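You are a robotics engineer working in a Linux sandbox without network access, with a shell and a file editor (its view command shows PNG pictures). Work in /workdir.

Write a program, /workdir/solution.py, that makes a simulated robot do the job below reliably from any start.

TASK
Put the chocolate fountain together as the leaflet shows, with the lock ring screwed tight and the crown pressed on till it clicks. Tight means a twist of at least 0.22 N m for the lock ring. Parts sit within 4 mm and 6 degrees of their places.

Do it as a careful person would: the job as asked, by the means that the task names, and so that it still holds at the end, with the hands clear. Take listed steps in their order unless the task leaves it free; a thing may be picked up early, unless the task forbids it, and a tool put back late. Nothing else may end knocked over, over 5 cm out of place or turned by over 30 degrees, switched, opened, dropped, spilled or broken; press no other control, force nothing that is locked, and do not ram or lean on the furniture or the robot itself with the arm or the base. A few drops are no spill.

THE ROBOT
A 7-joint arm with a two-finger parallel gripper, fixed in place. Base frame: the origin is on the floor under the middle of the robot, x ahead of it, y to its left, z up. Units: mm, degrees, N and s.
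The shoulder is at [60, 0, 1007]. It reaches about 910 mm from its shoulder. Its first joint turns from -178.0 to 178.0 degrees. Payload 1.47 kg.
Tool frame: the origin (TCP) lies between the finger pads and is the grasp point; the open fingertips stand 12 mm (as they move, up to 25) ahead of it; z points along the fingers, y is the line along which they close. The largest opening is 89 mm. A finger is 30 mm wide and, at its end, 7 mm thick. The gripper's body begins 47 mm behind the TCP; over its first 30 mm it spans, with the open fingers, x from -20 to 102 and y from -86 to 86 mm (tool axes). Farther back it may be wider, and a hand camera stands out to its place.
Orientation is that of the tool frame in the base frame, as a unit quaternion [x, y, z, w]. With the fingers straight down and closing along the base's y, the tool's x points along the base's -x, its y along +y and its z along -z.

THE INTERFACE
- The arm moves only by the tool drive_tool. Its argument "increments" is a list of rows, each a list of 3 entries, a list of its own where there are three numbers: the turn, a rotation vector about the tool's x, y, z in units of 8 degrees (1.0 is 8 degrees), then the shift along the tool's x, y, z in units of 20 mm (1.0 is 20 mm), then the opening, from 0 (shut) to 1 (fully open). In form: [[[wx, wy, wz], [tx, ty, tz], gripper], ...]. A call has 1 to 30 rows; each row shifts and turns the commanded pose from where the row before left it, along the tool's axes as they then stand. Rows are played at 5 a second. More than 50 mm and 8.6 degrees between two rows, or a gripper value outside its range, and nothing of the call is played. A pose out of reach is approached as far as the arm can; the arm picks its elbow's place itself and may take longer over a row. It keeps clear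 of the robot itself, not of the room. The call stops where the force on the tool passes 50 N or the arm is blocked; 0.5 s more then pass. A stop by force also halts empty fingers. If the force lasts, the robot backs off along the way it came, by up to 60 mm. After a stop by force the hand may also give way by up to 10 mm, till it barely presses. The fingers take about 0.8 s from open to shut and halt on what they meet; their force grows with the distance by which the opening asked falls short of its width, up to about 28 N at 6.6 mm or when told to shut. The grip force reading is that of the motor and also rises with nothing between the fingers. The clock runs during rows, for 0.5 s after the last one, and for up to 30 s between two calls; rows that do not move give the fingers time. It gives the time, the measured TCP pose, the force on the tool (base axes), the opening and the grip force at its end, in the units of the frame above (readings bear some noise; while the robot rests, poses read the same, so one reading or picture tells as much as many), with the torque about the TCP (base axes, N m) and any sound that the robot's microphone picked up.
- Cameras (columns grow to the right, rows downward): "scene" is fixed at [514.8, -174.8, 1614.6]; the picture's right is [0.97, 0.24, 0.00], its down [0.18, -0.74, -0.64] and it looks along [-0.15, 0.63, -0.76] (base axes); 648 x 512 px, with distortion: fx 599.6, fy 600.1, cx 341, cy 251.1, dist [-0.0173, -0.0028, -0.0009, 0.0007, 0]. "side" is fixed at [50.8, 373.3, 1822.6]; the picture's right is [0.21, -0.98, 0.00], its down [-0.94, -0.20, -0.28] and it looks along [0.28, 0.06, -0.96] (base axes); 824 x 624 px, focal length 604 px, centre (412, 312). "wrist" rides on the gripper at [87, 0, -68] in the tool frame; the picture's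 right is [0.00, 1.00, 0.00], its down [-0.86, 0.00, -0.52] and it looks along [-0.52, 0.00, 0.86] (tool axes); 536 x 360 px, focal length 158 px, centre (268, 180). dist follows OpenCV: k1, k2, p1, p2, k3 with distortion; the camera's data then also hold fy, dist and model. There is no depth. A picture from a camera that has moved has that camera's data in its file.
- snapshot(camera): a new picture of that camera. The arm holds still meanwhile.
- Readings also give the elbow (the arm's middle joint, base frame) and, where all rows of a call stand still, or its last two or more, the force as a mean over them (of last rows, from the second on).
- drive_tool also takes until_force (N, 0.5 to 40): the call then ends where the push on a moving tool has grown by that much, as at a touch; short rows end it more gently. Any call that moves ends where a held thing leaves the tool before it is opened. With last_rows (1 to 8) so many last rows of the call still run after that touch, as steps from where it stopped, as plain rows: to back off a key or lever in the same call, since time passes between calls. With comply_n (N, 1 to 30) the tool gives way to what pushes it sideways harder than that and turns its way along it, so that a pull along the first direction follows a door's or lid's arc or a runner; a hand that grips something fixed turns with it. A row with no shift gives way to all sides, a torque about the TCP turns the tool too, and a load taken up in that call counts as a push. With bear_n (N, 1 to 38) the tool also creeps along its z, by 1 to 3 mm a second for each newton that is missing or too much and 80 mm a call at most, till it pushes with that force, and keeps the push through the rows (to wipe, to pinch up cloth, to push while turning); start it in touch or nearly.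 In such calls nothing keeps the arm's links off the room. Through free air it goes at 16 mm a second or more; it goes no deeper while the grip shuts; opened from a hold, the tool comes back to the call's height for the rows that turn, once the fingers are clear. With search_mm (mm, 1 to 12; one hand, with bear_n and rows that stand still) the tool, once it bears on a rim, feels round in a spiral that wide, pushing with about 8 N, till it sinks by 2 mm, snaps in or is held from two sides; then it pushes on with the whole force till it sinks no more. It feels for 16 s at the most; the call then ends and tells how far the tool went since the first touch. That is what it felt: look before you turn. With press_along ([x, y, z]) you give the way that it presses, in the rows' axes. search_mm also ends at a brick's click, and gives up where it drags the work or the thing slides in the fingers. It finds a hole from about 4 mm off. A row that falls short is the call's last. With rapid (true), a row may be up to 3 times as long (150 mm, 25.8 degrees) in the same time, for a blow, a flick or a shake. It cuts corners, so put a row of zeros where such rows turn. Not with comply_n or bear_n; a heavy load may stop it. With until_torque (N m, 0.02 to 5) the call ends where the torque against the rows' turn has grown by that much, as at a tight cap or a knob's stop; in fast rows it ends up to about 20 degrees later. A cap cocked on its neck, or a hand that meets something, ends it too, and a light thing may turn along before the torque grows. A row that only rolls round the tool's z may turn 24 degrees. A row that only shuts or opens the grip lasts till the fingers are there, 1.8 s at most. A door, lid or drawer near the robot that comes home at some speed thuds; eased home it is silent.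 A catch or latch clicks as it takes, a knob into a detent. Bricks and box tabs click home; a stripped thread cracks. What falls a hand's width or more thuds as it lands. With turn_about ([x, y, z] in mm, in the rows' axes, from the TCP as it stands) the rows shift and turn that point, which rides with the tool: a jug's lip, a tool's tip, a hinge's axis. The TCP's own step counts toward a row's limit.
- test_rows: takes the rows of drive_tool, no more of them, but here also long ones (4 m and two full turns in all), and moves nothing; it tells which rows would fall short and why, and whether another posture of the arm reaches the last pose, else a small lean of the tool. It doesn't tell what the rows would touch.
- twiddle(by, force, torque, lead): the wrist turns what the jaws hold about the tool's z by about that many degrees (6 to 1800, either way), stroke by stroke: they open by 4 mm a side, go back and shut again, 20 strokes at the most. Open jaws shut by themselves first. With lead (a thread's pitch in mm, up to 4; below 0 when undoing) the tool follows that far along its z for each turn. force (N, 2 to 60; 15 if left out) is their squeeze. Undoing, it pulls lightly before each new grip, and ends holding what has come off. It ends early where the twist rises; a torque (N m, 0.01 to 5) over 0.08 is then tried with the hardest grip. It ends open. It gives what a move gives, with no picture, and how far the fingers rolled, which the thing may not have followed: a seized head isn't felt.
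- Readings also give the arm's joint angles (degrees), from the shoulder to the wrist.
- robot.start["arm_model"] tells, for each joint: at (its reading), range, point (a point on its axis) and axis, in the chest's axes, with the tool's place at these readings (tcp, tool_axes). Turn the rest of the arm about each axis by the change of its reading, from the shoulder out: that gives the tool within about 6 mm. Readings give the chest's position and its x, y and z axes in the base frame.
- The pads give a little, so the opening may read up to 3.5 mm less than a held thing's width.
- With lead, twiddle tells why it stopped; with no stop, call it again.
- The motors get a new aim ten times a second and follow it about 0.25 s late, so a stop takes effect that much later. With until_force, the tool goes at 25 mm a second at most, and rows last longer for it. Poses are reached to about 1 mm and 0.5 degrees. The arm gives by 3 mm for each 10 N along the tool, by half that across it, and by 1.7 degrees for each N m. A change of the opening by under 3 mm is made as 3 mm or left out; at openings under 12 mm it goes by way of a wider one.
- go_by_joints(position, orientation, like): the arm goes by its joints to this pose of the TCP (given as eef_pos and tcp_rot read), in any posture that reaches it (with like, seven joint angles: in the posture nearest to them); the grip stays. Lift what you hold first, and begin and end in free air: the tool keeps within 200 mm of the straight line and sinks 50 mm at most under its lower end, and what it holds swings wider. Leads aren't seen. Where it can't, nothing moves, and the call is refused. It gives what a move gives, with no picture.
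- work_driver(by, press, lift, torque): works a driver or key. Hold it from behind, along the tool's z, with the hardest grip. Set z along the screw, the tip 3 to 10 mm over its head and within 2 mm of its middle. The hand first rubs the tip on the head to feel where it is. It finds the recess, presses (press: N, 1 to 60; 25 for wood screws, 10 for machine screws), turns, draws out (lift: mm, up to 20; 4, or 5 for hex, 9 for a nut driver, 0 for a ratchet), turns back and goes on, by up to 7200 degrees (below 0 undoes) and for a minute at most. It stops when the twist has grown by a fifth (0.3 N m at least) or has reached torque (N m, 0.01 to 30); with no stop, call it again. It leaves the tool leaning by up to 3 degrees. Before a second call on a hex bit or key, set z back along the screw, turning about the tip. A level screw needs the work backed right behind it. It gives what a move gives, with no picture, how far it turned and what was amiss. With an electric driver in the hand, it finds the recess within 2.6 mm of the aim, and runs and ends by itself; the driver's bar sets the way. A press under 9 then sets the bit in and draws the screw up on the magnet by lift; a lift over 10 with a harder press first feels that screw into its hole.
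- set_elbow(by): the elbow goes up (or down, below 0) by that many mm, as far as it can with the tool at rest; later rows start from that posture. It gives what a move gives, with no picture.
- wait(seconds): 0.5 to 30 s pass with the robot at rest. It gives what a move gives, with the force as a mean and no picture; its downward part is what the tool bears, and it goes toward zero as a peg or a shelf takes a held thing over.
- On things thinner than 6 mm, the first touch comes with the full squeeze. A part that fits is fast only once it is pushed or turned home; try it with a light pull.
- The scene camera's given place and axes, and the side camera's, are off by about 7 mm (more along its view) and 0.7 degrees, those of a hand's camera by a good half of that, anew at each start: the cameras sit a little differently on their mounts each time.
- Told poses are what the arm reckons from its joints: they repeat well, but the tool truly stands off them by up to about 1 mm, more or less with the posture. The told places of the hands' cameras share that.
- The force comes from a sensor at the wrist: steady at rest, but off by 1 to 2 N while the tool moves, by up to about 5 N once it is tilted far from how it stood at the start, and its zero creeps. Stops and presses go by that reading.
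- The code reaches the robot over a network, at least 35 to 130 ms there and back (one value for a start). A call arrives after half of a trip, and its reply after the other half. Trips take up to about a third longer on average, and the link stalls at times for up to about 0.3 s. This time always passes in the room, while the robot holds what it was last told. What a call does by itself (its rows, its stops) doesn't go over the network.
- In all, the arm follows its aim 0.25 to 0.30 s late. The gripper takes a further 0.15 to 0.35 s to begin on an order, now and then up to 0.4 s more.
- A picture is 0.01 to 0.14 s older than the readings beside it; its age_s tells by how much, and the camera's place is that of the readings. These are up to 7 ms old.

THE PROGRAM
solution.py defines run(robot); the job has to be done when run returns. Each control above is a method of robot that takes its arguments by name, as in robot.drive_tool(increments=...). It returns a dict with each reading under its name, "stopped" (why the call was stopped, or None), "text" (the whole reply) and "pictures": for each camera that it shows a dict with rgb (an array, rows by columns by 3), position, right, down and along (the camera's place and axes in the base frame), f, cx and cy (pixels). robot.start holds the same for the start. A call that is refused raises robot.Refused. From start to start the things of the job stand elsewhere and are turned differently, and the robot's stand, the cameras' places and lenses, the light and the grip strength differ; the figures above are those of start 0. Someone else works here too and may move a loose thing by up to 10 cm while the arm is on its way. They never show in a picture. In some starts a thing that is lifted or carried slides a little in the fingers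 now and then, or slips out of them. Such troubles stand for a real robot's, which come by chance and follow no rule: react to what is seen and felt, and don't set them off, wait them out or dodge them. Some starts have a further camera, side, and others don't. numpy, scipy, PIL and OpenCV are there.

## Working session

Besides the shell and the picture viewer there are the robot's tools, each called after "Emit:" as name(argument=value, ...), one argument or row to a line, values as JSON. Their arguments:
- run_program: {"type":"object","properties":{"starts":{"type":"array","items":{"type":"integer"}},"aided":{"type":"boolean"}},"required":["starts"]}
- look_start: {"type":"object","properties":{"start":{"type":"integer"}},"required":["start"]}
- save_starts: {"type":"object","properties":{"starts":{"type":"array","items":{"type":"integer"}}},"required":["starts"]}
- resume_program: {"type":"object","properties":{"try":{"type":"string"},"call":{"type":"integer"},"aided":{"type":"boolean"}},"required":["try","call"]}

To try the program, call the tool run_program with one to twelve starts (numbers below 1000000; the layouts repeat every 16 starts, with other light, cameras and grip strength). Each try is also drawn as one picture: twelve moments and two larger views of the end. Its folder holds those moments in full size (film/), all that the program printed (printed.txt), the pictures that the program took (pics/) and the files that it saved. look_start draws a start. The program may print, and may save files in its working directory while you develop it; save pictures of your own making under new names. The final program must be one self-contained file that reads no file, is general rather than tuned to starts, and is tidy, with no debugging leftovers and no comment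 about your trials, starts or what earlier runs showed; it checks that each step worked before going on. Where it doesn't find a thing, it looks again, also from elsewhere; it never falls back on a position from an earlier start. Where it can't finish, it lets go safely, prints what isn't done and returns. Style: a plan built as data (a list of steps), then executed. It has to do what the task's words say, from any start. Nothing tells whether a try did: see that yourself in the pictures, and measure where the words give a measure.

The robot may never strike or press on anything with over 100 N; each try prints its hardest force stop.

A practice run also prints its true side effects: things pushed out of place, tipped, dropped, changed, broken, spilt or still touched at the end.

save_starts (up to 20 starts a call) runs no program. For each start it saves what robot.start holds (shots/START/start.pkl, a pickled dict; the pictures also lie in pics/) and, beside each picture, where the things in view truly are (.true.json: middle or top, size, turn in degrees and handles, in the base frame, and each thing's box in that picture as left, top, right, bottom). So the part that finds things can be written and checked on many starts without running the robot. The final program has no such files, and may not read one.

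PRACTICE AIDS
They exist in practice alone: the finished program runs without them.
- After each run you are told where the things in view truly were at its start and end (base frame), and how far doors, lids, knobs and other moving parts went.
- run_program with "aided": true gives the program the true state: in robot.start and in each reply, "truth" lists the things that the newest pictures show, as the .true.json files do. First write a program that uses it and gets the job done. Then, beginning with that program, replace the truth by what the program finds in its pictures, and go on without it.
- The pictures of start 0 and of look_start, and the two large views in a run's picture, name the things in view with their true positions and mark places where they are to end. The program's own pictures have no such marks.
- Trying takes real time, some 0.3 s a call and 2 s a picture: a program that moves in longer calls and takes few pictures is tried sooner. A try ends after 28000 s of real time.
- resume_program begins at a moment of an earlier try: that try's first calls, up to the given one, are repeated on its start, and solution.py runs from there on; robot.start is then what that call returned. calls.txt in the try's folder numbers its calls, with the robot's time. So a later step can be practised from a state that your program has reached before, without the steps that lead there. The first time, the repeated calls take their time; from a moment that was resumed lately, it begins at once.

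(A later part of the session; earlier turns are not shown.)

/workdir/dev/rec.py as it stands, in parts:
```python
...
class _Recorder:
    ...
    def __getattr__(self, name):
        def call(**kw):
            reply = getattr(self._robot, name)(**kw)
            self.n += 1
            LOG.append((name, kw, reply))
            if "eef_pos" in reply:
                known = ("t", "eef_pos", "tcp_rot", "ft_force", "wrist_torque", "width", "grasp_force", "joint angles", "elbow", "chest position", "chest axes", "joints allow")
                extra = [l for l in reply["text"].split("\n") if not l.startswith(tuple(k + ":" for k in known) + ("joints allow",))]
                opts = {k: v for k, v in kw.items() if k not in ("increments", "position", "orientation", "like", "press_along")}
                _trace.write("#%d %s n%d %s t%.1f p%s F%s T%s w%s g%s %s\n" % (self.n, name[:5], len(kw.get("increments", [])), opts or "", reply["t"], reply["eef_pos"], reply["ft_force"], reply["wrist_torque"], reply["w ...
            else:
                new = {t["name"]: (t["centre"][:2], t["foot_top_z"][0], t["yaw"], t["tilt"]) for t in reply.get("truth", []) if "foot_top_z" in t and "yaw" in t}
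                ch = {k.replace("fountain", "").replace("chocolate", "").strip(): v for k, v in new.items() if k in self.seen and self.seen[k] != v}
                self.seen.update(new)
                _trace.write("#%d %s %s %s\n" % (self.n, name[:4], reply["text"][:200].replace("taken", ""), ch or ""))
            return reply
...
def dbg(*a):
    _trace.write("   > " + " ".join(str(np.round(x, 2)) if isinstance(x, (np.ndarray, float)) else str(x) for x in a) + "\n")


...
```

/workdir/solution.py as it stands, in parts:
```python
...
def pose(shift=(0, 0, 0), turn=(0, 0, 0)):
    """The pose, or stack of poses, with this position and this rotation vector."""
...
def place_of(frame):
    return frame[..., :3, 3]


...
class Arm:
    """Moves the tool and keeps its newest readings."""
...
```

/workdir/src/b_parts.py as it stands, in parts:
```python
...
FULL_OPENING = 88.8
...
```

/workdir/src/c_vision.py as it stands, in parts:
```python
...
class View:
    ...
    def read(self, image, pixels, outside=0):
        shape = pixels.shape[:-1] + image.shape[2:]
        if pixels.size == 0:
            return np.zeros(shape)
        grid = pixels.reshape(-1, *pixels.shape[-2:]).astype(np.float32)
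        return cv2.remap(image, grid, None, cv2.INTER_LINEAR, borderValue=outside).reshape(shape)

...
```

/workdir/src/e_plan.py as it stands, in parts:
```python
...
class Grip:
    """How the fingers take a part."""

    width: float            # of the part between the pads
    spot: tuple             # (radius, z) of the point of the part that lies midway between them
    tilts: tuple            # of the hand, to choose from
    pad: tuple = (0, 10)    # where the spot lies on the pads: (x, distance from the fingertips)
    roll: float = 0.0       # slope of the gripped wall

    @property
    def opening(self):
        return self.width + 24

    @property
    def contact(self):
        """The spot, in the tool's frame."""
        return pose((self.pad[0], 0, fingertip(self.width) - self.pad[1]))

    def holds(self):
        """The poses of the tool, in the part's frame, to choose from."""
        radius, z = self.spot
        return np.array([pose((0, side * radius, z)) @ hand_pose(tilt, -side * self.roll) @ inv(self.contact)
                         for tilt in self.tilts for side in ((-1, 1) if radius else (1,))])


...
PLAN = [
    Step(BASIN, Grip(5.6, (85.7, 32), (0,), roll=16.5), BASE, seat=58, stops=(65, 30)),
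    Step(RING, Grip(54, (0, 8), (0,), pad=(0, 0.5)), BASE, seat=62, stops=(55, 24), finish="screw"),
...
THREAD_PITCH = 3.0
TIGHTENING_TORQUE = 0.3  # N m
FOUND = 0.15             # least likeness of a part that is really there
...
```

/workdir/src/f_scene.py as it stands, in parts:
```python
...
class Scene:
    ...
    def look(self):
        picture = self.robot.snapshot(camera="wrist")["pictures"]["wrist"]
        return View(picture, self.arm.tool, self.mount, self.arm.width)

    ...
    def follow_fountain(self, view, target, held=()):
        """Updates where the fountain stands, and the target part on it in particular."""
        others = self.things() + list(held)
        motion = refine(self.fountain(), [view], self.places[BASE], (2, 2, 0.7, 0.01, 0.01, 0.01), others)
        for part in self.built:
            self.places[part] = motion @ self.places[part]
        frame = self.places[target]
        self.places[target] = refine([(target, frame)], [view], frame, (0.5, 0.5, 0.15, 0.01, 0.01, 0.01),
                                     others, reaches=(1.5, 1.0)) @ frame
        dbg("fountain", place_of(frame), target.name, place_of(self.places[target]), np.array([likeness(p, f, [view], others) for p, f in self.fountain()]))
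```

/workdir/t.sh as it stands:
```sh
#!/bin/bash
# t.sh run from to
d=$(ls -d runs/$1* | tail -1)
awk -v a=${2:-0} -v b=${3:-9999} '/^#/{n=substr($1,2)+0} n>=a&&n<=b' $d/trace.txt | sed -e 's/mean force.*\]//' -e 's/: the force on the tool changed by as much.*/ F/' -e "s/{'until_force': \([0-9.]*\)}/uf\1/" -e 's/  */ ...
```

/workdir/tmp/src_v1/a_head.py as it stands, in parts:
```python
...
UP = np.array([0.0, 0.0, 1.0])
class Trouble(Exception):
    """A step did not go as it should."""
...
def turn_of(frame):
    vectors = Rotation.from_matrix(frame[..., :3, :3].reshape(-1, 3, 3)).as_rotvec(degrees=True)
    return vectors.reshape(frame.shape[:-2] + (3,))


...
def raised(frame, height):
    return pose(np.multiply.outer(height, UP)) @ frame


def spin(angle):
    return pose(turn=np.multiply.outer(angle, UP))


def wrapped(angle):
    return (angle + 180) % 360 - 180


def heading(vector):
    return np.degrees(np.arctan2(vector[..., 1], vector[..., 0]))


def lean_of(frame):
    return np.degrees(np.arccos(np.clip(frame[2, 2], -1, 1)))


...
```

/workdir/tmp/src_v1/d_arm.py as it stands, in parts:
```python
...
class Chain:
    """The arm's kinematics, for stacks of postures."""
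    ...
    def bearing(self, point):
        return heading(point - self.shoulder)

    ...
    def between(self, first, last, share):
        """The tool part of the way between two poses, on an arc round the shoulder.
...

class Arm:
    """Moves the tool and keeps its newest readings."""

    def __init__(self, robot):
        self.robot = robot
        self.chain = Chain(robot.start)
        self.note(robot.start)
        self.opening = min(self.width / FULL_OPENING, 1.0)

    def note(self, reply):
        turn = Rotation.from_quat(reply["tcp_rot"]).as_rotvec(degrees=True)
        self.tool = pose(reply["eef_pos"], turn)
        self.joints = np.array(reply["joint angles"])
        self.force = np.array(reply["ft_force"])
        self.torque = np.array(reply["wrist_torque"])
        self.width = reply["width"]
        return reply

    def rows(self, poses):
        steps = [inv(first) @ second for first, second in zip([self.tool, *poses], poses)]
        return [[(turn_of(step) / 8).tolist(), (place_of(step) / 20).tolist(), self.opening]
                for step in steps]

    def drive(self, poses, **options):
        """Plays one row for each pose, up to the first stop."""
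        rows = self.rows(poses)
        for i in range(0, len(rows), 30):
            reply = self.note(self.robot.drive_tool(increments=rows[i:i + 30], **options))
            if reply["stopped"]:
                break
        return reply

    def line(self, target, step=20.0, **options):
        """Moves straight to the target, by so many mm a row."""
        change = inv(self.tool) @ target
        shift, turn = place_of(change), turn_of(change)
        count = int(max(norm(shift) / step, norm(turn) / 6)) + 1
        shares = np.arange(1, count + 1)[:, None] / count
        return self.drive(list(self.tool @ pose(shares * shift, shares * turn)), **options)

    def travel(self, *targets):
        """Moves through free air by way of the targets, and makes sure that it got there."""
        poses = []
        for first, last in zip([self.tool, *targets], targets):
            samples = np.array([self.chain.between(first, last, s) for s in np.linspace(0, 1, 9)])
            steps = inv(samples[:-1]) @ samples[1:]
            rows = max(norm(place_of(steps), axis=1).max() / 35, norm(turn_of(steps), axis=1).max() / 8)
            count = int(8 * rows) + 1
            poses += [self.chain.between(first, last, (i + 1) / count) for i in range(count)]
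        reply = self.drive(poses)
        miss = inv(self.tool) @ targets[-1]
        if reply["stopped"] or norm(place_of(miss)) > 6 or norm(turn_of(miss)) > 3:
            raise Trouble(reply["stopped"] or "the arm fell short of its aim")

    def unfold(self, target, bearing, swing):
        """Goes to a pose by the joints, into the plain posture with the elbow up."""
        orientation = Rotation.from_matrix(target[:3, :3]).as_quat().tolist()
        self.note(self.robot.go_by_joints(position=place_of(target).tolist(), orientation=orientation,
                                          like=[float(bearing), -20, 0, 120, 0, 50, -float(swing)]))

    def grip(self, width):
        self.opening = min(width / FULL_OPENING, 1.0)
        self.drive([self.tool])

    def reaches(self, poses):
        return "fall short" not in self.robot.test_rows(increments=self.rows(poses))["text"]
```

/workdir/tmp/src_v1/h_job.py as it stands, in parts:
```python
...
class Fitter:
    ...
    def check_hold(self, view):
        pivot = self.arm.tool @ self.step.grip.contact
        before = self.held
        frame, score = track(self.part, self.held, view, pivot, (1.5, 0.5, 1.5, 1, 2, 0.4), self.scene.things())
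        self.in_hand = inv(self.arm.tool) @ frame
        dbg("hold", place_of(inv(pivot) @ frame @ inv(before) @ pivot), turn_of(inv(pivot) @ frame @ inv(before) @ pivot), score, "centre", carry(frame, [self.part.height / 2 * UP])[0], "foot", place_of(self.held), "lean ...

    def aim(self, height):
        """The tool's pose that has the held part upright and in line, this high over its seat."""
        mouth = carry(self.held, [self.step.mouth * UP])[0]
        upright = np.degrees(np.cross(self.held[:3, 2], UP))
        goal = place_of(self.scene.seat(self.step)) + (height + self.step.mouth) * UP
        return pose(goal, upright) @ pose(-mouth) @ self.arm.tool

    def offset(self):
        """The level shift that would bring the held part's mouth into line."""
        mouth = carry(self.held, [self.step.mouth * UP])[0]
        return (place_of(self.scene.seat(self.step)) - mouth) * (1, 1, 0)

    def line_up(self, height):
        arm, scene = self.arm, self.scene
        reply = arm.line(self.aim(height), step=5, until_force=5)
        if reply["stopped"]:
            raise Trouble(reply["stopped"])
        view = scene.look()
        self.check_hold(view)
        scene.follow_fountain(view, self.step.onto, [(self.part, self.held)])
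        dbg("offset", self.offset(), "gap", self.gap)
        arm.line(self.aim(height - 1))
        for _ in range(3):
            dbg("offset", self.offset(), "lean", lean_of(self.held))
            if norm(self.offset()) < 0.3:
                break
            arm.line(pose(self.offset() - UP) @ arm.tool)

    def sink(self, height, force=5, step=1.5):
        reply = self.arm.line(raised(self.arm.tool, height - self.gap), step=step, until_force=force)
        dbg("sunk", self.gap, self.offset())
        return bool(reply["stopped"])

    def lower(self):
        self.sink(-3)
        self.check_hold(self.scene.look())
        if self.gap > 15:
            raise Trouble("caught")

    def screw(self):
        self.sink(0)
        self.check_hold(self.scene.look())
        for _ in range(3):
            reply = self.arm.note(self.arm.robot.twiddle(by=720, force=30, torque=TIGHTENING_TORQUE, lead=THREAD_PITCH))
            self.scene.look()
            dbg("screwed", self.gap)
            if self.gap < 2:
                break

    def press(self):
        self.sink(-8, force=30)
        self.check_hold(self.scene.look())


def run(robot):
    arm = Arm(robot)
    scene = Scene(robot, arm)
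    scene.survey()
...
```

```bash
cd /workdir; cat > exp.sh <<'E'
#!/bin/bash
cd /workdir; cat src/[a-z]_*.py $1 dev/rec.py > solution.py; python3 -m py_compile solution.py
E
chmod +x exp.sh; cat > tmp/e1.py <<'E'
def run(robot):
    r=robot.wait(seconds=0.5)
    T=lambda r: pose(r['eef_pos'],Rotation.from_quat(r['tcp_rot']).as_rotvec(degrees=True))
    T0=T(r); cmd=np.zeros(3); R=T0[:3,:3]
    def cam():
        return np.array(robot.snapshot(camera='wrist')['pictures']['wrist']['position'])
    c0=cam()
    for k,(d,z) in enumerate([((1,0,0),0),((-1,0,0),0),((0.5,0,0),0),((-.5,0,0),0),((0,0.5,0),0),((0,-.5,0),0),((0,0,1),0),((0,0,-1),0),((0.3,0,0),0),((0.3,0,0),0),((0.3,0,0),0),((0.3,0,0),0),((5,0,0),0),((-5,0,0),0),((0,0,20),0),((0,0,-20),0),((1,0,0),3),((-1,0,0),3),((0,0,20),3),((0,0,-20),3)]):
        cmd+=d
        out=[robot.drive_tool(increments=[[[0,0,0],(R.T@np.array(d)/20).tolist(),0]]+[[[0,0,0],[0,0,0],0]]*z)]
        c=cam()-c0-cmd if k%4==0 else ''
        out+=[robot.wait(seconds=0.5),robot.wait(seconds=2)]
        dbg(d,z,*[np.array(o['eef_pos'])-place_of(T0)-cmd for o in out],c)
E
./exp.sh tmp/e1.py
```

```text
(no output)
```

Emit:
resume_program(
  try="007_start9",
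  call=33,
)

```text
start 9: the program ran to its end; ended at 166 s after 67 calls; force stops 0; side effects: fountain basin is still touched; picture: runs/008_start9/film.png
truly, at the start (base frame, mm): chocolate fountain base middle [378.0, 465.0, 804.0], turned 0.0 degrees; fountain basin middle [215.0, 632.0, 782.0], turned -157.0 degrees; fountain tower middle [17.0, 602.0, 828.0], turned -44.0 degrees; auger middle [539.0, 367.0, 841.0], turned -47.0 degrees; large fountain tier middle [601.0, 268.0, 777.0], turned -47.0 degrees; medium fountain tier middle [494.0, 154.0, 777.0], turned -47.0 degrees; small fountain tier middle [440.0, 267.0, 777.0], turned -47.0 degrees; lock ring middle [136.0, 489.0, 769.0], turned -44.0 degrees; fountain crown middle [76.0, 546.0, 774.0], turned -44.0 degrees; fountain tier tray middle [517.0, 244.0, 778.0], turned -47.0 degrees
truly, at the end (base frame, mm): chocolate fountain base middle [378.0, 465.0, 804.0], turned 0.0 degrees; fountain basin middle [379.0, 466.0, 899.0], turned 158.0 degrees; fountain tower middle [17.0, 602.0, 828.0], turned -44.0 degrees; auger middle [539.0, 367.0, 841.0], turned -47.0 degrees; large fountain tier middle [601.0, 268.0, 777.0], turned -47.0 degrees; medium fountain tier middle [494.0, 154.0, 777.0], turned -47.0 degrees; small fountain tier middle [440.0, 267.0, 777.0], turned -47.0 degrees; lock ring middle [136.0, 489.0, 769.0], turned -44.0 degrees; fountain crown middle [76.0, 546.0, 774.0], turned -44.0 degrees; fountain tier tray middle [517.0, 244.0, 778.0], turned -47.0 degrees; chocolate fountain leaflet middle [565.0, 626.0, 888.0], turned -45.0 degrees; fountain basin tray middle [152.0, 625.0, 763.0], turned -44.0 degrees
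```

```bash
cd /workdir; ls runs | tail -2; ./t.sh 008 | grep '>'
```

```text
007_start9
008_start9
 > (1,0,0) 0 [-0.2 -0.7 -0.8] [-0.2 -0.3 -0.7] [-0.2 -0.3 -0.7] [0. -0.6 -1. ]
 > (-1,0,0) 0 [0.1 0.4 -0.3] [-0.1 0.1 -0.7] [-0.1 0.1 -0.6] 
 > (0.5,0,0) 0 [-0.6 0.1 -0.6] [-0.6 0.1 -0.6] [-0.6 0.1 -0.6] 
 > (-0.5,0,0) 0 [-0.1 0.1 -0.6] [-0.1 0.1 -0.6] [-0.1 0.1 -0.6] 
 > (0,0.5,0) 0 [-0.1 -0.4 -0.6] [-0.1 -0.4 -0.6] [-0.1 -0.4 -0.6] [0.2 -0.2 -0.4]
 > (0,-0.5,0) 0 [-0.1 0.1 -0.6] [-0.1 0.1 -0.6] [-0.1 0.1 -0.6] 
 > (0,0,1) 0 [-0.4 -0.2 -1. ] [-0.4 -0.2 -0.8] [-0.4 -0.2 -0.8] 
 > (0,0,-1) 0 [-0.5 -0.3 -0.4] [-0.5 -0.3 -0.4] [-0.4 -0.3 -0.4] 
 > (0.3,0,0) 0 [-0.8 -0.3 -0.4] [-0.8 -0.3 -0.4] [-0.7 -0.3 -0.4] [-0.4 -0.1 -0.3]
 > (0.3,0,0) 0 [-1.1 -0.3 -0.4] [-1.1 -0.3 -0.4] [-1. -0.3 -0.4] 
 > (0.3,0,0) 0 [0.4 -0.3 0.1] [-0.1 -0.4 -0.8] [-0.1 -0.4 -0.8] 
 > (0.3,0,0) 0 [-0.4 -0.4 -0.8] [-0.4 -0.4 -0.8] [-0.4 -0.4 -0.8] 
 > (5,0,0) 0 [-0.2 -0.1 -0.4] [-0.4 -0.1 -0.2] [-0.4 -0.1 -0.3] [-0. 0.1 -0.1]
 > (-5,0,0) 0 [-0.4 -0.3 -0.5] [-0.1 -0.4 -0.7] [-0.1 -0.4 -0.7] 
 > (0,0,20) 0 [-0.3 -0.9 -0.7] [-0.3 -0.8 -0.7] [-0.3 -0.7 -0.7] 
 > (0,0,-20) 0 [-0.2 -0.4 -0.2] [-0.2 -0.5 -0.1] [-0.2 -0.6 -0.1] 
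 > (1,0,0) 3 [-0.1 -0.6 -0.7] [-0.1 -0.6 -0.7] [-0.1 -0.6 -0.7] [0.2 -0.2 -0.2]
 > (-1,0,0) 3 [0. -0.1 -0.2] [0. -0.1 -0.2] [0. -0.1 -0.2] 
 > (0,0,20) 3 [0. -0.7 -0.2] [0. -0.7 -0.2] [0. -0.7 -0.2] 
 > (0,0,-20) 3 [-0.5 0. -0.1] [-0.6 -0.1 -0.7] [-0.6 -0.1 -0.7] 
```

```bash
cd /workdir; cat > tmp/e1.py <<'E'
def run(robot):
    robot.snapshot(camera='wrist')
    r=robot.drive_tool(increments=[[[0,0,0],[0,0,0],0]]*2)
    T=lambda r: pose(r['eef_pos'],Rotation.from_quat(r['tcp_rot']).as_rotvec(degrees=True))
    R=T(r)[:3,:3]
    r=robot.drive_tool(increments=[[[0,0,0],[0,0,0],0]]*2,bear_n=3,search_mm=4,press_along=(R.T@-UP).tolist())
    robot.snapshot(camera='wrist')
    r=robot.drive_tool(increments=[[[0,0,0],(R.T@-UP/10).tolist(),0]]*12,until_force=4)
    robot.snapshot(camera='wrist')
    r=robot.drive_tool(increments=[[[0,0,0],[0,0,0],0.3]])
    robot.snapshot(camera='wrist')
E
./exp.sh tmp/e1.py
```

```text
(no output)
```

Emit:
resume_program(
  try="007_start9",
  call=45,
  aided=true,
)

```text
start 9: the program ran to its end; ended at 94 s after 8 calls; force stops 0; side effects: none; picture: runs/009_start9/film.png
truly, at the start (base frame, mm): chocolate fountain base middle [378.0, 465.0, 804.0], turned 0.0 degrees; fountain basin middle [215.0, 632.0, 782.0], turned -157.0 degrees; fountain tower middle [17.0, 602.0, 828.0], turned -44.0 degrees; auger middle [539.0, 367.0, 841.0], turned -47.0 degrees; large fountain tier middle [601.0, 268.0, 777.0], turned -47.0 degrees; medium fountain tier middle [494.0, 154.0, 777.0], turned -47.0 degrees; small fountain tier middle [440.0, 267.0, 777.0], turned -47.0 degrees; lock ring middle [136.0, 489.0, 769.0], turned -44.0 degrees; fountain crown middle [76.0, 546.0, 774.0], turned -44.0 degrees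; fountain tier tray middle [517.0, 244.0, 778.0], turned -47.0 degrees
truly, at the end (base frame, mm): chocolate fountain base middle [378.0, 465.0, 804.0], turned 0.0 degrees; fountain basin middle [379.0, 465.0, 834.0], turned 158.0 degrees; fountain tower middle [17.0, 602.0, 828.0], turned -44.0 degrees; auger middle [539.0, 367.0, 841.0], turned -47.0 degrees; large fountain tier middle [601.0, 268.0, 777.0], turned -47.0 degrees; medium fountain tier middle [494.0, 154.0, 777.0], turned -47.0 degrees; small fountain tier middle [440.0, 267.0, 777.0], turned -47.0 degrees; lock ring middle [136.0, 489.0, 769.0], turned -44.0 degrees; fountain crown middle [76.0, 546.0, 774.0], turned -44.0 degrees; fountain tier tray middle [517.0, 244.0, 778.0], turned -47.0 degrees; chocolate fountain leaflet middle [565.0, 626.0, 888.0], turned -45.0 degrees; fountain basin tray middle [152.0, 625.0, 763.0], turned -44.0 degrees
```

```bash
cd /workdir; sed -i 's/"joints allow")$/"joints allow", "mean force")/' dev/rec.py; cat runs/009*/trace.txt
```

```text
#1 snap  
#2 drive n2  t86.1 p[344.2, 386.2, 876.5] F[-1.7, -0.9, -0.6] T[-0.18, 0.03, 0.03] w6.0 g28.0 mean force: [-1.53, -0.86, -0.49]
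#3 drive n2 {'bear_n': 3, 'search_mm': 4} t91.2 p[342.3, 384.0, 858.8] F[-0.1, -0.1, -1.8] T[-0.14, 0.06, 0.01] w6.0 g27.7 mean force: [-1.37, -0.85, -0.26] | the tool went since the first touch: [-2.0, -1.9, -17.2] | stopped in row 2: it sank and bears again, or is held from two sides; the commanded pose is now the measured one
#4 snap  {'basin': ([378.0, 465.0], 813.0, 158.0, 0)}
#5 drive n12 {'until_force': 4} t92.3 p[342.4, 384.1, 859.0] F[-0.3, 0.4, -1.6] T[-0.21, 0.05, 0.0] w6.0 g27.3 stopped in row 2: the force on the tool changed by as much as was asked; the commanded pose now lies on the row's line, as far along as the tool got
#6 snap  
#7 drive n1  t93.5 p[342.6, 384.8, 859.0] F[-0.6, 0.1, 0.1] T[-0.01, -0.08, -0.02] w26.8 g0.0 mean force: [-0.49, 0.09, -0.24]
#8 snap  {'basin': ([379.0, 465.0], 813.0, 158.0, 0)}
```

```bash
cd /workdir; python3 - <<'E'
s=open('src/d_arm.py').read()
a=s.index("class Arm:")
s=s[:a]+'''class Arm:
    """Moves the tool, and keeps its newest readings and the pose that it was last told."""

    def __init__(self, robot):
        self.robot = robot
        self.chain = Chain(robot.start)
        self.note(robot.start)
        self.opening = min(self.width / FULL_OPENING, 1.0)

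    def note(self, reply):
        turn = Rotation.from_quat(reply["tcp_rot"]).as_rotvec(degrees=True)
        self.told = self.tool = pose(reply["eef_pos"], turn)
        self.joints = np.array(reply["joint angles"])
        self.force = np.array(reply["ft_force"])
        self.torque = np.array(reply["wrist_torque"])
        self.width = reply["width"]
        return reply

    def rows(self, poses):
        steps = [inv(first) @ second for first, second in zip([self.told, *poses], poses)]
        return [[(turn_of(step) / 8).tolist(), (place_of(step) / 20).tolist(), self.opening]
                for step in steps]

    def drive(self, poses, **options):
        """Plays one row for each pose, up to the first stop."""
        for i in range(0, len(poses), 30):
            last = poses[i:i + 30][-1]
            reply = self.note(self.robot.drive_tool(increments=self.rows(poses[i:i + 30]), **options))
            lag = inv(last) @ self.tool
            if reply["stopped"] or norm(place_of(lag)) > 15:
                break
            share = 0.25 if norm(self.force) < 5 else 0.0
            self.told = last @ pose(share * place_of(lag), share * turn_of(lag))
        return reply

    def line(self, target, step=20.0, **options):
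        """Moves straight to the target, by so many mm a row, and settles there."""
        change = inv(self.told) @ target
        shift, turn = place_of(change), turn_of(change)
        count = int(max(norm(shift) / step, norm(turn) / 6)) + 1
        shares = np.minimum(np.arange(1, count + 3)[:, None] / count, 1)
        return self.drive(list(self.told @ pose(shares * shift, shares * turn)), **options)

    def travel(self, *targets):
        """Moves through free air by way of the targets, and makes sure that it got there."""
        poses = []
        for first, last in zip([self.told, *targets], targets):
            samples = np.array([self.chain.between(first, last, s) for s in np.linspace(0, 1, 9)])
            steps = inv(samples[:-1]) @ samples[1:]
            rows = max(norm(place_of(steps), axis=1).max() / 35, norm(turn_of(steps), axis=1).max() / 8)
            count = int(8 * rows) + 1
            poses += [self.chain.between(first, last, (i + 1) / count) for i in range(count)]
        reply = self.drive(poses + poses[-1:] * 2)
        miss = inv(self.tool) @ targets[-1]
        if reply["stopped"] or norm(place_of(miss)) > 6 or norm(turn_of(miss)) > 3:
            raise Trouble(reply["stopped"] or "the arm fell short of its aim")

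    def feel_for_hole(self, force):
        """Bears down and feels round in a spiral till what is held sinks in."""
        down = -self.tool[2, :3]
        return self.drive([self.told] * 2, bear_n=force, search_mm=4, press_along=down.tolist())

    def unfold(self, target, bearing, swing):
        """Goes to a pose by the joints, into the plain posture with the elbow up."""
        orientation = Rotation.from_matrix(target[:3, :3]).as_quat().tolist()
        self.note(self.robot.go_by_joints(position=place_of(target).tolist(), orientation=orientation,
                                          like=[float(bearing), -20, 0, 120, 0, 50, -float(swing)]))

    def grip(self, width):
        self.opening = min(width / FULL_OPENING, 1.0)
        self.drive([self.told])

    def reaches(self, poses):
        return "fall short" not in self.robot.test_rows(increments=self.rows(poses))["text"]


'''
open('src/d_arm.py','w').write(s)
s=open('src/h_job.py').read()
a=s.index("        arm.line(self.aim(height - 1))"); b=s.index("    def screw(")
s=s[:a]+'''        arm.line(self.aim(height - 1))
        dbg("offset", self.offset(), "lean", lean_of(self.held))

    def sink(self, height, force=5, step=2.0):
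        reply = self.arm.line(raised(self.arm.told, height - self.gap), step=step, until_force=force)
        dbg("sunk", self.gap, self.offset())
        return bool(reply["stopped"])

    def lower(self, depth=0.0):
        for _ in range(4):
            self.sink(depth - 5)
            self.check_hold(self.scene.look())
            if self.gap < depth + 2:
                return
            self.arm.feel_for_hole(3)
        dbg("CAUGHT", self.gap)

'''+s[b:]
s=s.replace("""        self.sink(0)
        self.check_hold(self.scene.look())
""","""        self.lower(12)
""")
open('src/h_job.py','w').write(s)
s=open('src/f_scene.py').read()
s=s.replace("(2, 2, 0.7, 0.01, 0.01, 0.01), others)","(1, 1, 0.4, 0.01, 0.01, 0.01), others)")
open('src/f_scene.py','w').write(s)
s=open('src/e_plan.py').read()
s=s.replace("stops=(65, 30)","stops=(65,)")
open('src/e_plan.py','w').write(s)
E
cat > tmp/e1.py <<'E'
PLAN=PLAN[:2]
E
./exp.sh tmp/e1.py
```

```text
(no output)
```

Emit:
run_program(
  starts=[9],
  aided=true,
)

```text
start 9: the program ran to its end; ended at 229 s after 76 calls; force stops 0; side effects: none; picture: runs/010_start9/film.png
truly, at the start (base frame, mm): chocolate fountain base middle [378.0, 465.0, 804.0], turned 0.0 degrees; fountain basin middle [215.0, 632.0, 782.0], turned -157.0 degrees; fountain tower middle [17.0, 602.0, 828.0], turned -44.0 degrees; auger middle [539.0, 367.0, 841.0], turned -47.0 degrees; large fountain tier middle [601.0, 268.0, 777.0], turned -47.0 degrees; medium fountain tier middle [494.0, 154.0, 777.0], turned -47.0 degrees; small fountain tier middle [440.0, 267.0, 777.0], turned -47.0 degrees; lock ring middle [136.0, 489.0, 769.0], turned -44.0 degrees; fountain crown middle [76.0, 546.0, 774.0], turned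 -44.0 degrees; fountain tier tray middle [517.0, 244.0, 778.0], turned -47.0 degrees
truly, at the end (base frame, mm): chocolate fountain base middle [377.0, 467.0, 804.0], turned -24.0 degrees; fountain basin middle [376.0, 466.0, 834.0], turned 127.0 degrees; fountain tower middle [17.0, 602.0, 828.0], turned -44.0 degrees; auger middle [539.0, 367.0, 841.0], turned -47.0 degrees; large fountain tier middle [601.0, 268.0, 777.0], turned -47.0 degrees; medium fountain tier middle [494.0, 154.0, 777.0], turned -47.0 degrees; small fountain tier middle [440.0, 267.0, 777.0], turned -47.0 degrees; lock ring middle [377.0, 467.0, 825.0], turned -98.0 degrees; fountain crown middle [76.0, 546.0, 774.0], turned -44.0 degrees; chocolate fountain leaflet middle [565.0, 626.0, 888.0], turned -45.0 degrees; fountain tier tray middle [517.0, 244.0, 778.0], turned -47.0 degrees; fountain basin tray middle [152.0, 625.0, 763.0], turned -44.0 degrees
done: basin
done: lock ring
```

```bash
cd /workdir; W=400 ./t.sh 010 32
```

```text
#32 snap 
 > again basin 0.374474 [167.28 667.23 761.19]
#33 drive n11 uf6 t81.8 p[206.5,586.5,807.0] F[-0.2,-0.3,0.3] T[0.04,-0.03,-0.01] w29.6 g0.0 
#34 drive n3 t83.0 p[206.5,586.5,807.1] F[-0.4,-0.4,0.2] T[0.05,-0.05,-0.01] w29.6 g0.0 
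#35 snap 
 > again basin 0.38541603 [168.02 665.55 761.48]
#36 drive n1 t84.8 p[206.4,586.5,807.1] F[-0.6,-0.3,0.4] T[-0.04,-0.09,0.0] w5.6 g26.9 
 > grasp err [0.09 -1.79 -0.93] [-0.23 0.04 0.21] width 5.6
#37 drive n7 t86.7 p[206.8,586.2,852.1] F[0.1,-0.3,-1.6] T[-0.11,-0.06,0.0] w5.6 g27.7 
#38 snap {'basin': ([168.0,666.0],806.0,-158.0,0)}
 > hold [-0.36 -1.08 1.02] [-0.11 0.06 0.04] 0.41710627 centre [168.26 666.22 826.89] foot [168.13 666.22 805.89] lean 0.33
#39 drive n14 t90.2 p[339.5,382.8,986.2] F[-0.4,0.1,-1.6] T[-0.17,0.03,0.0] w5.6 g27.3 
#40 drive n15 uf5 t93.8 p[339.1,384.5,923.7] F[-0.5,-0.1,-1.3] T[-0.14,0.01,-0.01] w5.6 g26.9 
#41 snap {'basin': ([376.0,465.0],878.0,152.0,0)}
 > hold [-0.02 0.13 0.58] [-0.02 -0.11 0. ] 0.51615417 centre [376.63 465.37 898.17] foot [376.72 465.44 877.17] lean 0.3
 > fountain [378.23 465.63 754.96] base [378.31 465.66 754.96] [0.23]
 > offset [1.59 0.21 -0. ] gap 64.21
#42 drive n3 t95.2 p[340.6,384.9,923.8] F[-0.5,0.3,-1.4] T[-0.21,0.01,-0.02] w5.6 g27.7 
 > offset [0.09 -0.19 -0. ] lean 0.3
#43 drive n30 uf5 t101.8 p[340.2,383.7,863.8] F[0.3,1.1,-1.8] T[-0.14,-0.01,-0.04] w5.6 g27.6 
#44 drive n7 uf5 t103.3 p[340.3,383.9,859.0] F[-0.6,0.3,-0.3] T[-0.09,-0.02,-0.01] w5.6 g27.2 stopped in row 5 F
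 > sunk -0.73 [0.55 0.87 0. ]
#45 snap {'basin': ([378.0,464.0],813.0,152.0,0)}
 > hold [-0.19 0.15 -0.33] [-0.11 0.04 0.02] 0.4448426 centre [377.93 464.74 833.76] foot [377.97 464.81 812.76] lean 0.22
#46 drive n1 t104.7 p[340.3,383.8,859.1] F[-0.6,0.1,0.2] T[-0.01,-0.07,-0.02] w30.0 g0.1 
#47 drive n8 t106.8 p[340.1,383.7,976.1] F[-0.7,0.1,0.3] T[-0.01,-0.09,-0.02] w30.0 g0.1 
#48 snap 
 > fountain [376.87 464.38 813.7 ] basin [376.69 463.92 813.78] [0.36 0.67]
PRINT done: basin
 > route lock ring 0 75.0 75.0 1.42 [22. 31. 39. 103. -24. 54. -59.]
#49 test every row is in reach 
#50 drive n9 t110.3 p[135.8,490.2,976.2] F[-0.3,-0.1,0.1] T[0.02,-0.04,0.0] w30.0 g0.0 
#51 drive n1 t111.9 p[135.8,490.2,976.2] F[-0.4,0.1,-0.1] T[0.0,-0.05,0.0] w77.6 g0.1 
#52 snap 
 > again lock ring 0.43841505 [135.16 488.47 760.76]
#53 drive n12 uf6 t119.0 p[134.5,489.5,828.5] F[-0.1,0.3,0.3] T[-0.04,0.0,0.0] w77.6 g0.0 
#54 snap 
 > again lock ring 0.40491813 [135.26 488.93 760.82]
#55 drive n10 uf6 t121.8 p[134.6,488.8,790.0] F[0.0,-0.1,0.4] T[0.03,0.01,0.01] w77.6 g0.0 
#56 drive n3 t122.9 p[135.3,489.7,790.2] F[-0.1,0.1,0.5] T[-0.01,-0.01,0.01] w77.6 g0.0 
#57 snap 
 > again lock ring 0.372112 [135.71 489.05 761.03]
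#58 drive n1 t125.1 p[135.2,489.6,790.1] F[0.1,0.3,0.5] T[-0.03,0.01,0.0] w53.2 g27.7 
 > grasp err [-0.69 -0.3 -0.34] [-0.05 -0.22 0.12] width 53.2
#59 drive n7 t127.1 p[134.3,489.7,834.9] F[-0.1,0.1,0.1] T[0.0,-0.01,0.0] w53.2 g27.8 
#60 snap {'lock ring': ([135.0,490.0],806.0,-44.0,0)}
 > hold [-0.15 0.02 0.01] [-0.43 -1.07 -0. ] 0.41637883 centre [135.06 489.37 813.83] foot [135.22 489.36 805.83] lean 1.15
#61 drive n14 t130.6 p[376.7,464.9,969.9] F[-0.4,0.1,-0.4] T[-0.01,-0.05,0.0] w53.2 g27.9 
#62 drive n16 uf5 t134.3 p[376.1,464.4,901.6] F[-0.4,0.1,0.0] T[0.0,-0.05,0.0] w53.2 g27.7 
#63 snap {'lock ring': ([376.0,464.0],872.0,-69.0,1)}
 > hold [-1.27 0.34 1.44] [0.25 -1.29 0.16] 0.43954015 centre [377.29 463.21 879.07] foot [377.38 463.03 871.07] lean 1.38
 > fountain [377.93 464.34 754.99] base [377.96 464.56 754.97] [0.24 0.51]
 > offset [0.58 1.53 -0. ] gap 54.1
#64 drive n3 t135.7 p[376.7,465.2,901.3] F[-0.4,-0.1,0.1] T[0.02,-0.05,0.0] w53.2 g27.5 
 > offset [0.3 0.25 -0. ] lean 0.34
#65 drive n8 uf5 t137.8 p[376.5,465.3,871.4] F[-0.2,-0.1,0.2] T[0.01,-0.03,0.0] w53.2 g27.7 
#66 snap {'lock ring': ([376.0,466.0],841.0,-69.0,3)}
 > hold [-0.47 -0.21 0.44] [0.24 0.91 -0.38] 0.35582525 centre [377.56 464.27 848.34] foot [377.45 464.39 840.34] lean 1.2
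 > fountain [377.9 464.6 754.61] base [377.86 464.69 754.6 ] [0.22 0.5 ]
 > offset [0.41 0.29 -0. ] gap 23.74
#67 drive n3 t139.1 p[375.8,466.0,870.1] F[-0.5,0.3,0.0] T[-0.04,-0.06,0.0] w53.2 g27.9 
 > offset [0.63 -0.12 -0. ] lean 0.34
#68 drive n10 uf5 t141.7 p[377.5,465.8,855.0] F[2.1,1.2,-0.7] T[-0.13,0.08,0.0] w53.2 g28.0 
 > sunk 7.37 [-0.85 0.26 -0. ]
#69 snap {'lock ring': ([378.0,465.0],826.0,-69.0,0)}
 > hold [1.78 -0.18 -1.61] [-0.38 -0.13 0. ] 0.35268667 centre [377.51 465.63 833.64] foot [377.52 465.65 825.64] lean 0.17
#70 twidd n0 {'by': 720,'force': 30,'torque': 0.3,'lead': 3.0} t185.7 p[377.3,466.0,850.9] F[-0.2,-0.2,0.1] T[0.03,-0.01,0.0] w66.4 g0.0 fingers rolled: 720.0 | strokes: 5
#71 snap {'base': ([378.0,466.0],755.0,0.0,0),'basin': ([377.0,465.0],813.0,151.0,0),'lock ring': ([378.0,466.0],820.0,-66.0,0)}
 > screwed 5.01
#72 twidd n0 {'by': 720,'force': 30,'torque': 0.3,'lead': 3.0} t225.1 p[377.3,466.2,847.7] F[-0.4,-0.4,-0.1] T[0.05,-0.04,0.0] w65.6 g0.1 fingers rolled: 370.0 | strokes: 4 | stopped: the twist at the wrist rose to the torque asked for
#73 snap {'base': ([377.0,467.0],755.0,-24.0,0),'basin': ([376.0,466.0],813.0,127.0,0),'lock ring': ([377.0,467.0],817.0,-98.0,0)}
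 > screwed 1.82
#74 drive n1 t226.4 p[377.4,466.2,847.7] F[-0.5,-0.2,-0.1] T[0.04,-0.06,0.0] w78.4 g0.1 
#75 drive n9 t228.7 p[377.5,466.0,976.2] F[0.3,-0.2,0.1] T[0.03,0.05,0.0] w78.4 g0.0 
#76 snap 
 > fountain [377.58 466.44 817.78] lock ring [377.62 466.45 817.78] [0.22 0.47 0.42]
PRINT done: lock ring
```

```bash
cd /workdir; cat > tmp/e1.py <<'E'
def run(robot):
    arm=Arm(robot)
    dbg(arm.joints)
    robot.snapshot(camera='wrist')
    def turn(by,step,lead=3,**o):
        n=int(abs(by)/step+.99)
        return arm.drive([arm.told@pose((0,0,lead*a/360),(0,0,a)) for a in np.linspace(0,by,n+1)[1:]],**o)
    turn(-150-arm.joints[6],24,0)
    dbg(arm.joints)
    arm.grip(0)
    turn(200,20,until_torque=0.1)
    dbg(arm.joints)
    arm.grip(66); turn(-200,24,0); arm.grip(0)
    turn(120,20,until_torque=0.1)
    robot.snapshot(camera='wrist')
    turn(90,3,until_torque=0.08)
    robot.snapshot(camera='wrist')
    for k in range(8):
        turn(2,1); 
        if k%2: robot.snapshot(camera='wrist')
    arm.drive([arm.told]*10,bear_n=12)
    for k in range(6):
        turn(2,1); 
        if k%2: robot.snapshot(camera='wrist')
    r=robot.snapshot(camera='wrist')
    dbg([t for t in r['truth'] if 'ring' in t['name']])
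E
./exp.sh tmp/e1.py; sed -i 's/^        self.chain = Chain(robot.start)$/        self.chain = Chain(robot.start) if "arm_model" in robot.start else None/' solution.py
```

```text
(no output)
```

Emit:
resume_program(
  try="010_start9",
  call=70,
  aided=true,
)

```text
start 9: the program ran to its end; ended at 224 s after 34 calls; force stops 0; side effects: fountain lock is still touched; picture: runs/011_start9/film.png
truly, at the start (base frame, mm): chocolate fountain base middle [378.0, 465.0, 804.0], turned 0.0 degrees; fountain basin middle [215.0, 632.0, 782.0], turned -157.0 degrees; fountain tower middle [17.0, 602.0, 828.0], turned -44.0 degrees; auger middle [539.0, 367.0, 841.0], turned -47.0 degrees; large fountain tier middle [601.0, 268.0, 777.0], turned -47.0 degrees; medium fountain tier middle [494.0, 154.0, 777.0], turned -47.0 degrees; small fountain tier middle [440.0, 267.0, 777.0], turned -47.0 degrees; lock ring middle [136.0, 489.0, 769.0], turned -44.0 degrees; fountain crown middle [76.0, 546.0, 774.0], turned -44.0 degrees; fountain tier tray middle [517.0, 244.0, 778.0], turned -47.0 degrees
truly, at the end (base frame, mm): chocolate fountain base middle [377.0, 467.0, 804.0], turned -8.0 degrees; fountain basin middle [377.0, 466.0, 834.0], turned 143.0 degrees; fountain tower middle [17.0, 602.0, 828.0], turned -44.0 degrees; auger middle [539.0, 367.0, 841.0], turned -47.0 degrees; large fountain tier middle [601.0, 268.0, 777.0], turned -47.0 degrees; medium fountain tier middle [494.0, 154.0, 777.0], turned -47.0 degrees; small fountain tier middle [440.0, 267.0, 777.0], turned -47.0 degrees; lock ring middle [377.0, 467.0, 825.0], turned -85.0 degrees; fountain crown middle [76.0, 546.0, 774.0], turned -44.0 degrees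; chocolate fountain leaflet middle [565.0, 626.0, 888.0], turned -45.0 degrees; fountain tier tray middle [517.0, 244.0, 778.0], turned -47.0 degrees; fountain basin tray middle [152.0, 625.0, 763.0], turned -44.0 degrees
```

```bash
cd /workdir; W=300 ./t.sh 011
```

```text
 > [50.1 24.7 5.9 104.3 -1.3 50.5 105.8]
#1 snap 
#2 drive n11 t188.6 p[376.4,465.8,851.3] F[-0.4,-0.5,-0.6] T[0.05,-0.02,0.01] w66.4 g0.1 
 > [12.7 35.3 50.3 102.9 -30.3 56.1 -131.5]
#3 drive n1 t190.5 p[377.2,465.4,851.3] F[-1.4,-3.4,0.9] T[0.12,0.0,0.02] w54.0 g27.8 
#4 drive n10 {'until_torque': 0.1} t193.7 p[377.8,465.6,849.1] F[3.4,-0.2,0.4] T[-0.41,0.01,0.04] w54.0 g27.8 
 > [43.2 25.8 13.8 103.5 -6.4 51.4 53.9]
#5 drive n1 t194.8 p[377.3,466.2,849.0] F[-0.1,-0.3,0.1] T[0.06,-0.01,0.0] w66.0 g0.1 
#6 drive n9 t197.3 p[377.3,466.4,849.8] F[-0.3,-0.4,0.4] T[0.07,-0.03,-0.01] w66.0 g0.1 
#7 drive n1 t199.2 p[377.5,465.4,849.6] F[1.9,-1.6,0.3] T[-0.01,-0.03,0.03] w53.6 g27.9 
#8 drive n6 {'until_torque': 0.1} t201.4 p[377.6,465.7,848.3] F[-0.4,-0.9,1.4] T[0.07,-0.39,-0.03] w53.2 g27.4 
#9 snap {'lock ring': ([378.0,466.0],817.0,-26.0,0)}
#10 drive n30 {'until_torque': 0.08} t207.0 p[377.7,465.8,848.0] F[2.5,-1.4,0.2] T[0.39,0.39,-0.1] w53.2 g27.7 stopped in row 17: the torque grew by the amount asked; the commanded pose is now the measured one
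#11 snap {'lock ring': ([378.0,466.0],817.0,-71.0,0)}
#12 drive n2 t208.0 p[377.7,465.8,847.9] F[0.3,-1.4,0.9] T[-0.22,-0.38,0.08] w53.2 g27.3 
#13 drive n2 t209.0 p[377.6,465.8,847.9] F[0.9,-0.7,0.1] T[0.0,0.0,0.36] w53.2 g26.7 
#14 snap {'lock ring': ([378.0,466.0],817.0,-74.0,0)}
#15 drive n2 t210.1 p[377.5,465.7,847.9] F[0.4,-0.7,-0.1] T[-0.02,-0.02,0.32] w52.8 g26.6 
#16 drive n2 t211.0 p[377.4,465.7,847.9] F[0.2,-0.6,0.0] T[0.05,0.07,0.35] w52.4 g25.0 
#17 snap 
#18 drive n2 t212.1 p[377.5,465.8,847.9] F[0.5,-0.6,0.0] T[0.02,0.01,0.48] w52.4 g25.6 
#19 drive n2 t213.0 p[378.1,465.6,847.9] F[-0.7,-0.6,1.3] T[0.04,-0.12,0.59] w52.0 g24.8 
#20 snap {'base': ([378.0,466.0],755.0,-2.0,0),'basin': ([378.0,465.0],813.0,149.0,0),'lock ring': ([378.0,466.0],817.0,-77.0,0)}
#21 drive n2 t214.1 p[378.0,465.6,847.8] F[0.5,-1.1,0.7] T[-0.11,0.0,0.46] w52.0 g24.7 
#22 drive n2 t215.1 p[378.1,465.4,847.8] F[2.6,-0.4,0.1] T[0.04,0.05,0.28] w52.0 g25.1 
#23 snap {'base': ([378.0,465.0],755.0,-5.0,0),'basin': ([378.0,465.0],813.0,146.0,0),'lock ring': ([378.0,466.0],817.0,-80.0,0)}
#24 drive n10 {'bear_n': 12} t217.7 p[378.0,465.3,847.8] F[-2.0,-7.9,13.3] T[-0.46,-0.07,0.32] w52.0 g25.0 
#25 drive n2 t218.7 p[378.3,465.8,847.7] F[-1.0,-6.4,9.9] T[-0.06,-0.1,0.6] w52.4 g25.7 
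#26 drive n2 t219.7 p[378.6,466.1,847.6] F[0.7,-4.8,9.7] T[-0.25,-0.01,0.81] w52.4 g25.4 
#27 snap {'base': ([378.0,466.0],755.0,-6.0,0),'lock ring': ([378.0,466.0],817.0,-81.0,0)}
#28 drive n2 t220.7 p[378.5,466.3,847.3] F[0.3,-4.0,9.1] T[-0.25,-0.06,0.75] w52.8 g26.3 
#29 drive n2 t221.7 p[378.5,466.4,846.9] F[-0.3,-3.5,9.0] T[-0.36,-0.15,0.72] w52.8 g26.3 
#30 snap {'base': ([377.0,466.0],755.0,-7.0,0),'basin': ([377.0,466.0],813.0,144.0,0),'lock ring': ([378.0,466.0],817.0,-83.0,0)}
#31 drive n2 t222.7 p[378.6,466.9,846.4] F[0.2,-3.3,8.7] T[-0.17,0.01,0.74] w53.2 g26.7 
#32 drive n2 t223.7 p[378.7,466.9,846.1] F[0.4,-3.2,7.2] T[-0.11,-0.03,0.73] w53.2 g27.3 
#33 snap {'base': ([377.0,467.0],755.0,-8.0,0),'basin': ([377.0,466.0],813.0,143.0,0),'lock ring': ([377.0,467.0],817.0,-85.0,0)}
#34 snap 
 > [{'name': 'lock ring','centre': [377.0,467.0,825.0],'size': [54.0,54.0,16.0],'yaw': -85.0,'tilt': 0,'foot_top_z': [817.0,833.0]}]
```

```bash
cd /workdir; python3 - <<'E'
s=open('src/h_job.py').read()
a=s.index("    def screw("); b=s.index("    def press(")
s=s[:a]+'''    def screw(self):
        """Runs the ring down its thread stroke by stroke, till it takes the tightening torque."""
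        arm = self.arm
        idle = arm.torque[2]
        self.lower(THREAD_LENGTH)
        for _ in range(14):
            stroke = min(150, STROKE_END + arm.swing)
            if stroke > 10 and arm.roll(stroke, 5, THREAD_PITCH, until_torque=0.15)["stopped"]:
                for _ in range(10):
                    arm.roll(1, 1, bear_n=5)
                    if arm.torque[2] - idle > TIGHTENING_TORQUE:
                        return
            arm.grip(self.step.grip.width + 12)
            arm.roll(arm.swing - STROKE_END, 22)
            arm.grip(0)
        raise Trouble("the lock ring does not get tight")

'''+s[b:]
s=s.replace("(1.5, 0.5, 1.5, 1, 2, 0.4)","(1, 0.5, 1, 0.5, 0.7, 0.4)")
open('src/h_job.py','w').write(s)
s=open('src/d_arm.py').read()
s=s.replace('''    def feel_for_hole''','''    def roll(self, angle, step, pitch=0.0, **options):
        """Turns the tool about its z by so many degrees a row, following a thread of this pitch."""
        angles = np.linspace(0, angle, int(np.ceil(abs(angle) / step)) + 1)[1:]
        return self.drive([self.told @ raised(spin(a), pitch * a / 360) for a in angles], **options)

    def feel_for_hole''')
s=s.replace('''    def rows(self''','''    @property
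    def swing(self):
        """How far the camera is turned to the left of straight out from the shoulder."""
        return wrapped(heading(self.tool[:3, 1]) + 90 - self.chain.bearing(place_of(self.tool)))

    def rows(self''')
open('src/d_arm.py','w').write(s)
s=open('src/e_plan.py').read()
s=s.replace("TIGHTENING_TORQUE = 0.3 ","THREAD_LENGTH = 9.0\nSTROKE_END = 75.0\nTIGHTENING_TORQUE = 0.35 ")
open('src/e_plan.py','w').write(s)
E
./build.sh
```

```text
1048 solution.py
```

Emit:
run_program(
  starts=[9],
  aided=true,
)

```text
start 9: the program ran to its end; ended at 469 s after 216 calls; force stops 0; side effects: none; picture: runs/012_start9/film.png
truly, at the start (base frame, mm): chocolate fountain base middle [378.0, 465.0, 804.0], turned 0.0 degrees; fountain basin middle [215.0, 632.0, 782.0], turned -157.0 degrees; fountain tower middle [17.0, 602.0, 828.0], turned -44.0 degrees; auger middle [539.0, 367.0, 841.0], turned -47.0 degrees; large fountain tier middle [601.0, 268.0, 777.0], turned -47.0 degrees; medium fountain tier middle [494.0, 154.0, 777.0], turned -47.0 degrees; small fountain tier middle [440.0, 267.0, 777.0], turned -47.0 degrees; lock ring middle [136.0, 489.0, 769.0], turned -44.0 degrees; fountain crown middle [76.0, 546.0, 774.0], turned -44.0 degrees; fountain tier tray middle [517.0, 244.0, 778.0], turned -47.0 degrees
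truly, at the end (base frame, mm): chocolate fountain base middle [378.0, 465.0, 804.0], turned 1.0 degrees; fountain basin middle [378.0, 465.0, 834.0], turned 158.0 degrees; fountain tower middle [378.0, 465.0, 901.0], turned -66.0 degrees; auger middle [378.0, 465.0, 917.0], turned -31.0 degrees; large fountain tier middle [377.0, 464.0, 870.0], turned 1.0 degrees; medium fountain tier middle [378.0, 464.0, 902.0], turned -30.0 degrees; small fountain tier middle [440.0, 267.0, 777.0], turned -47.0 degrees; lock ring middle [378.0, 465.0, 826.0], turned -4.0 degrees; fountain crown middle [76.0, 546.0, 774.0], turned -44.0 degrees; fountain tier tray middle [517.0, 244.0, 778.0], turned -47.0 degrees; chocolate fountain leaflet middle [565.0, 626.0, 888.0], turned -45.0 degrees
done: basin
done: lock ring
done: tower
done: auger
done: large tier
done: medium tier
Traceback (most recent call last):
  File "solution.py", line 1043, in run
    _run(_Recorder(robot))
    ~~~~^^^^^^^^^^^^^^^^^^
  File "solution.py", line 991, in run
    Fitter(arm, scene, step).execute()
    ~~~~~~~~~~~~~~~~~~~~~~~~~~~~~~~~^^
  File "solution.py", line 874, in execute
    route = self.take()
  File "solution.py", line 898, in take
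    arm.travel(route.over_part)
    ~~~~~~~~~~^^^^^^^^^^^^^^^^^
  File "solution.py", line 549, in travel
    raise Trouble(reply["stopped"] or "the arm fell short of its aim")
<run_path>.Trouble: the arm fell short of its aim
```

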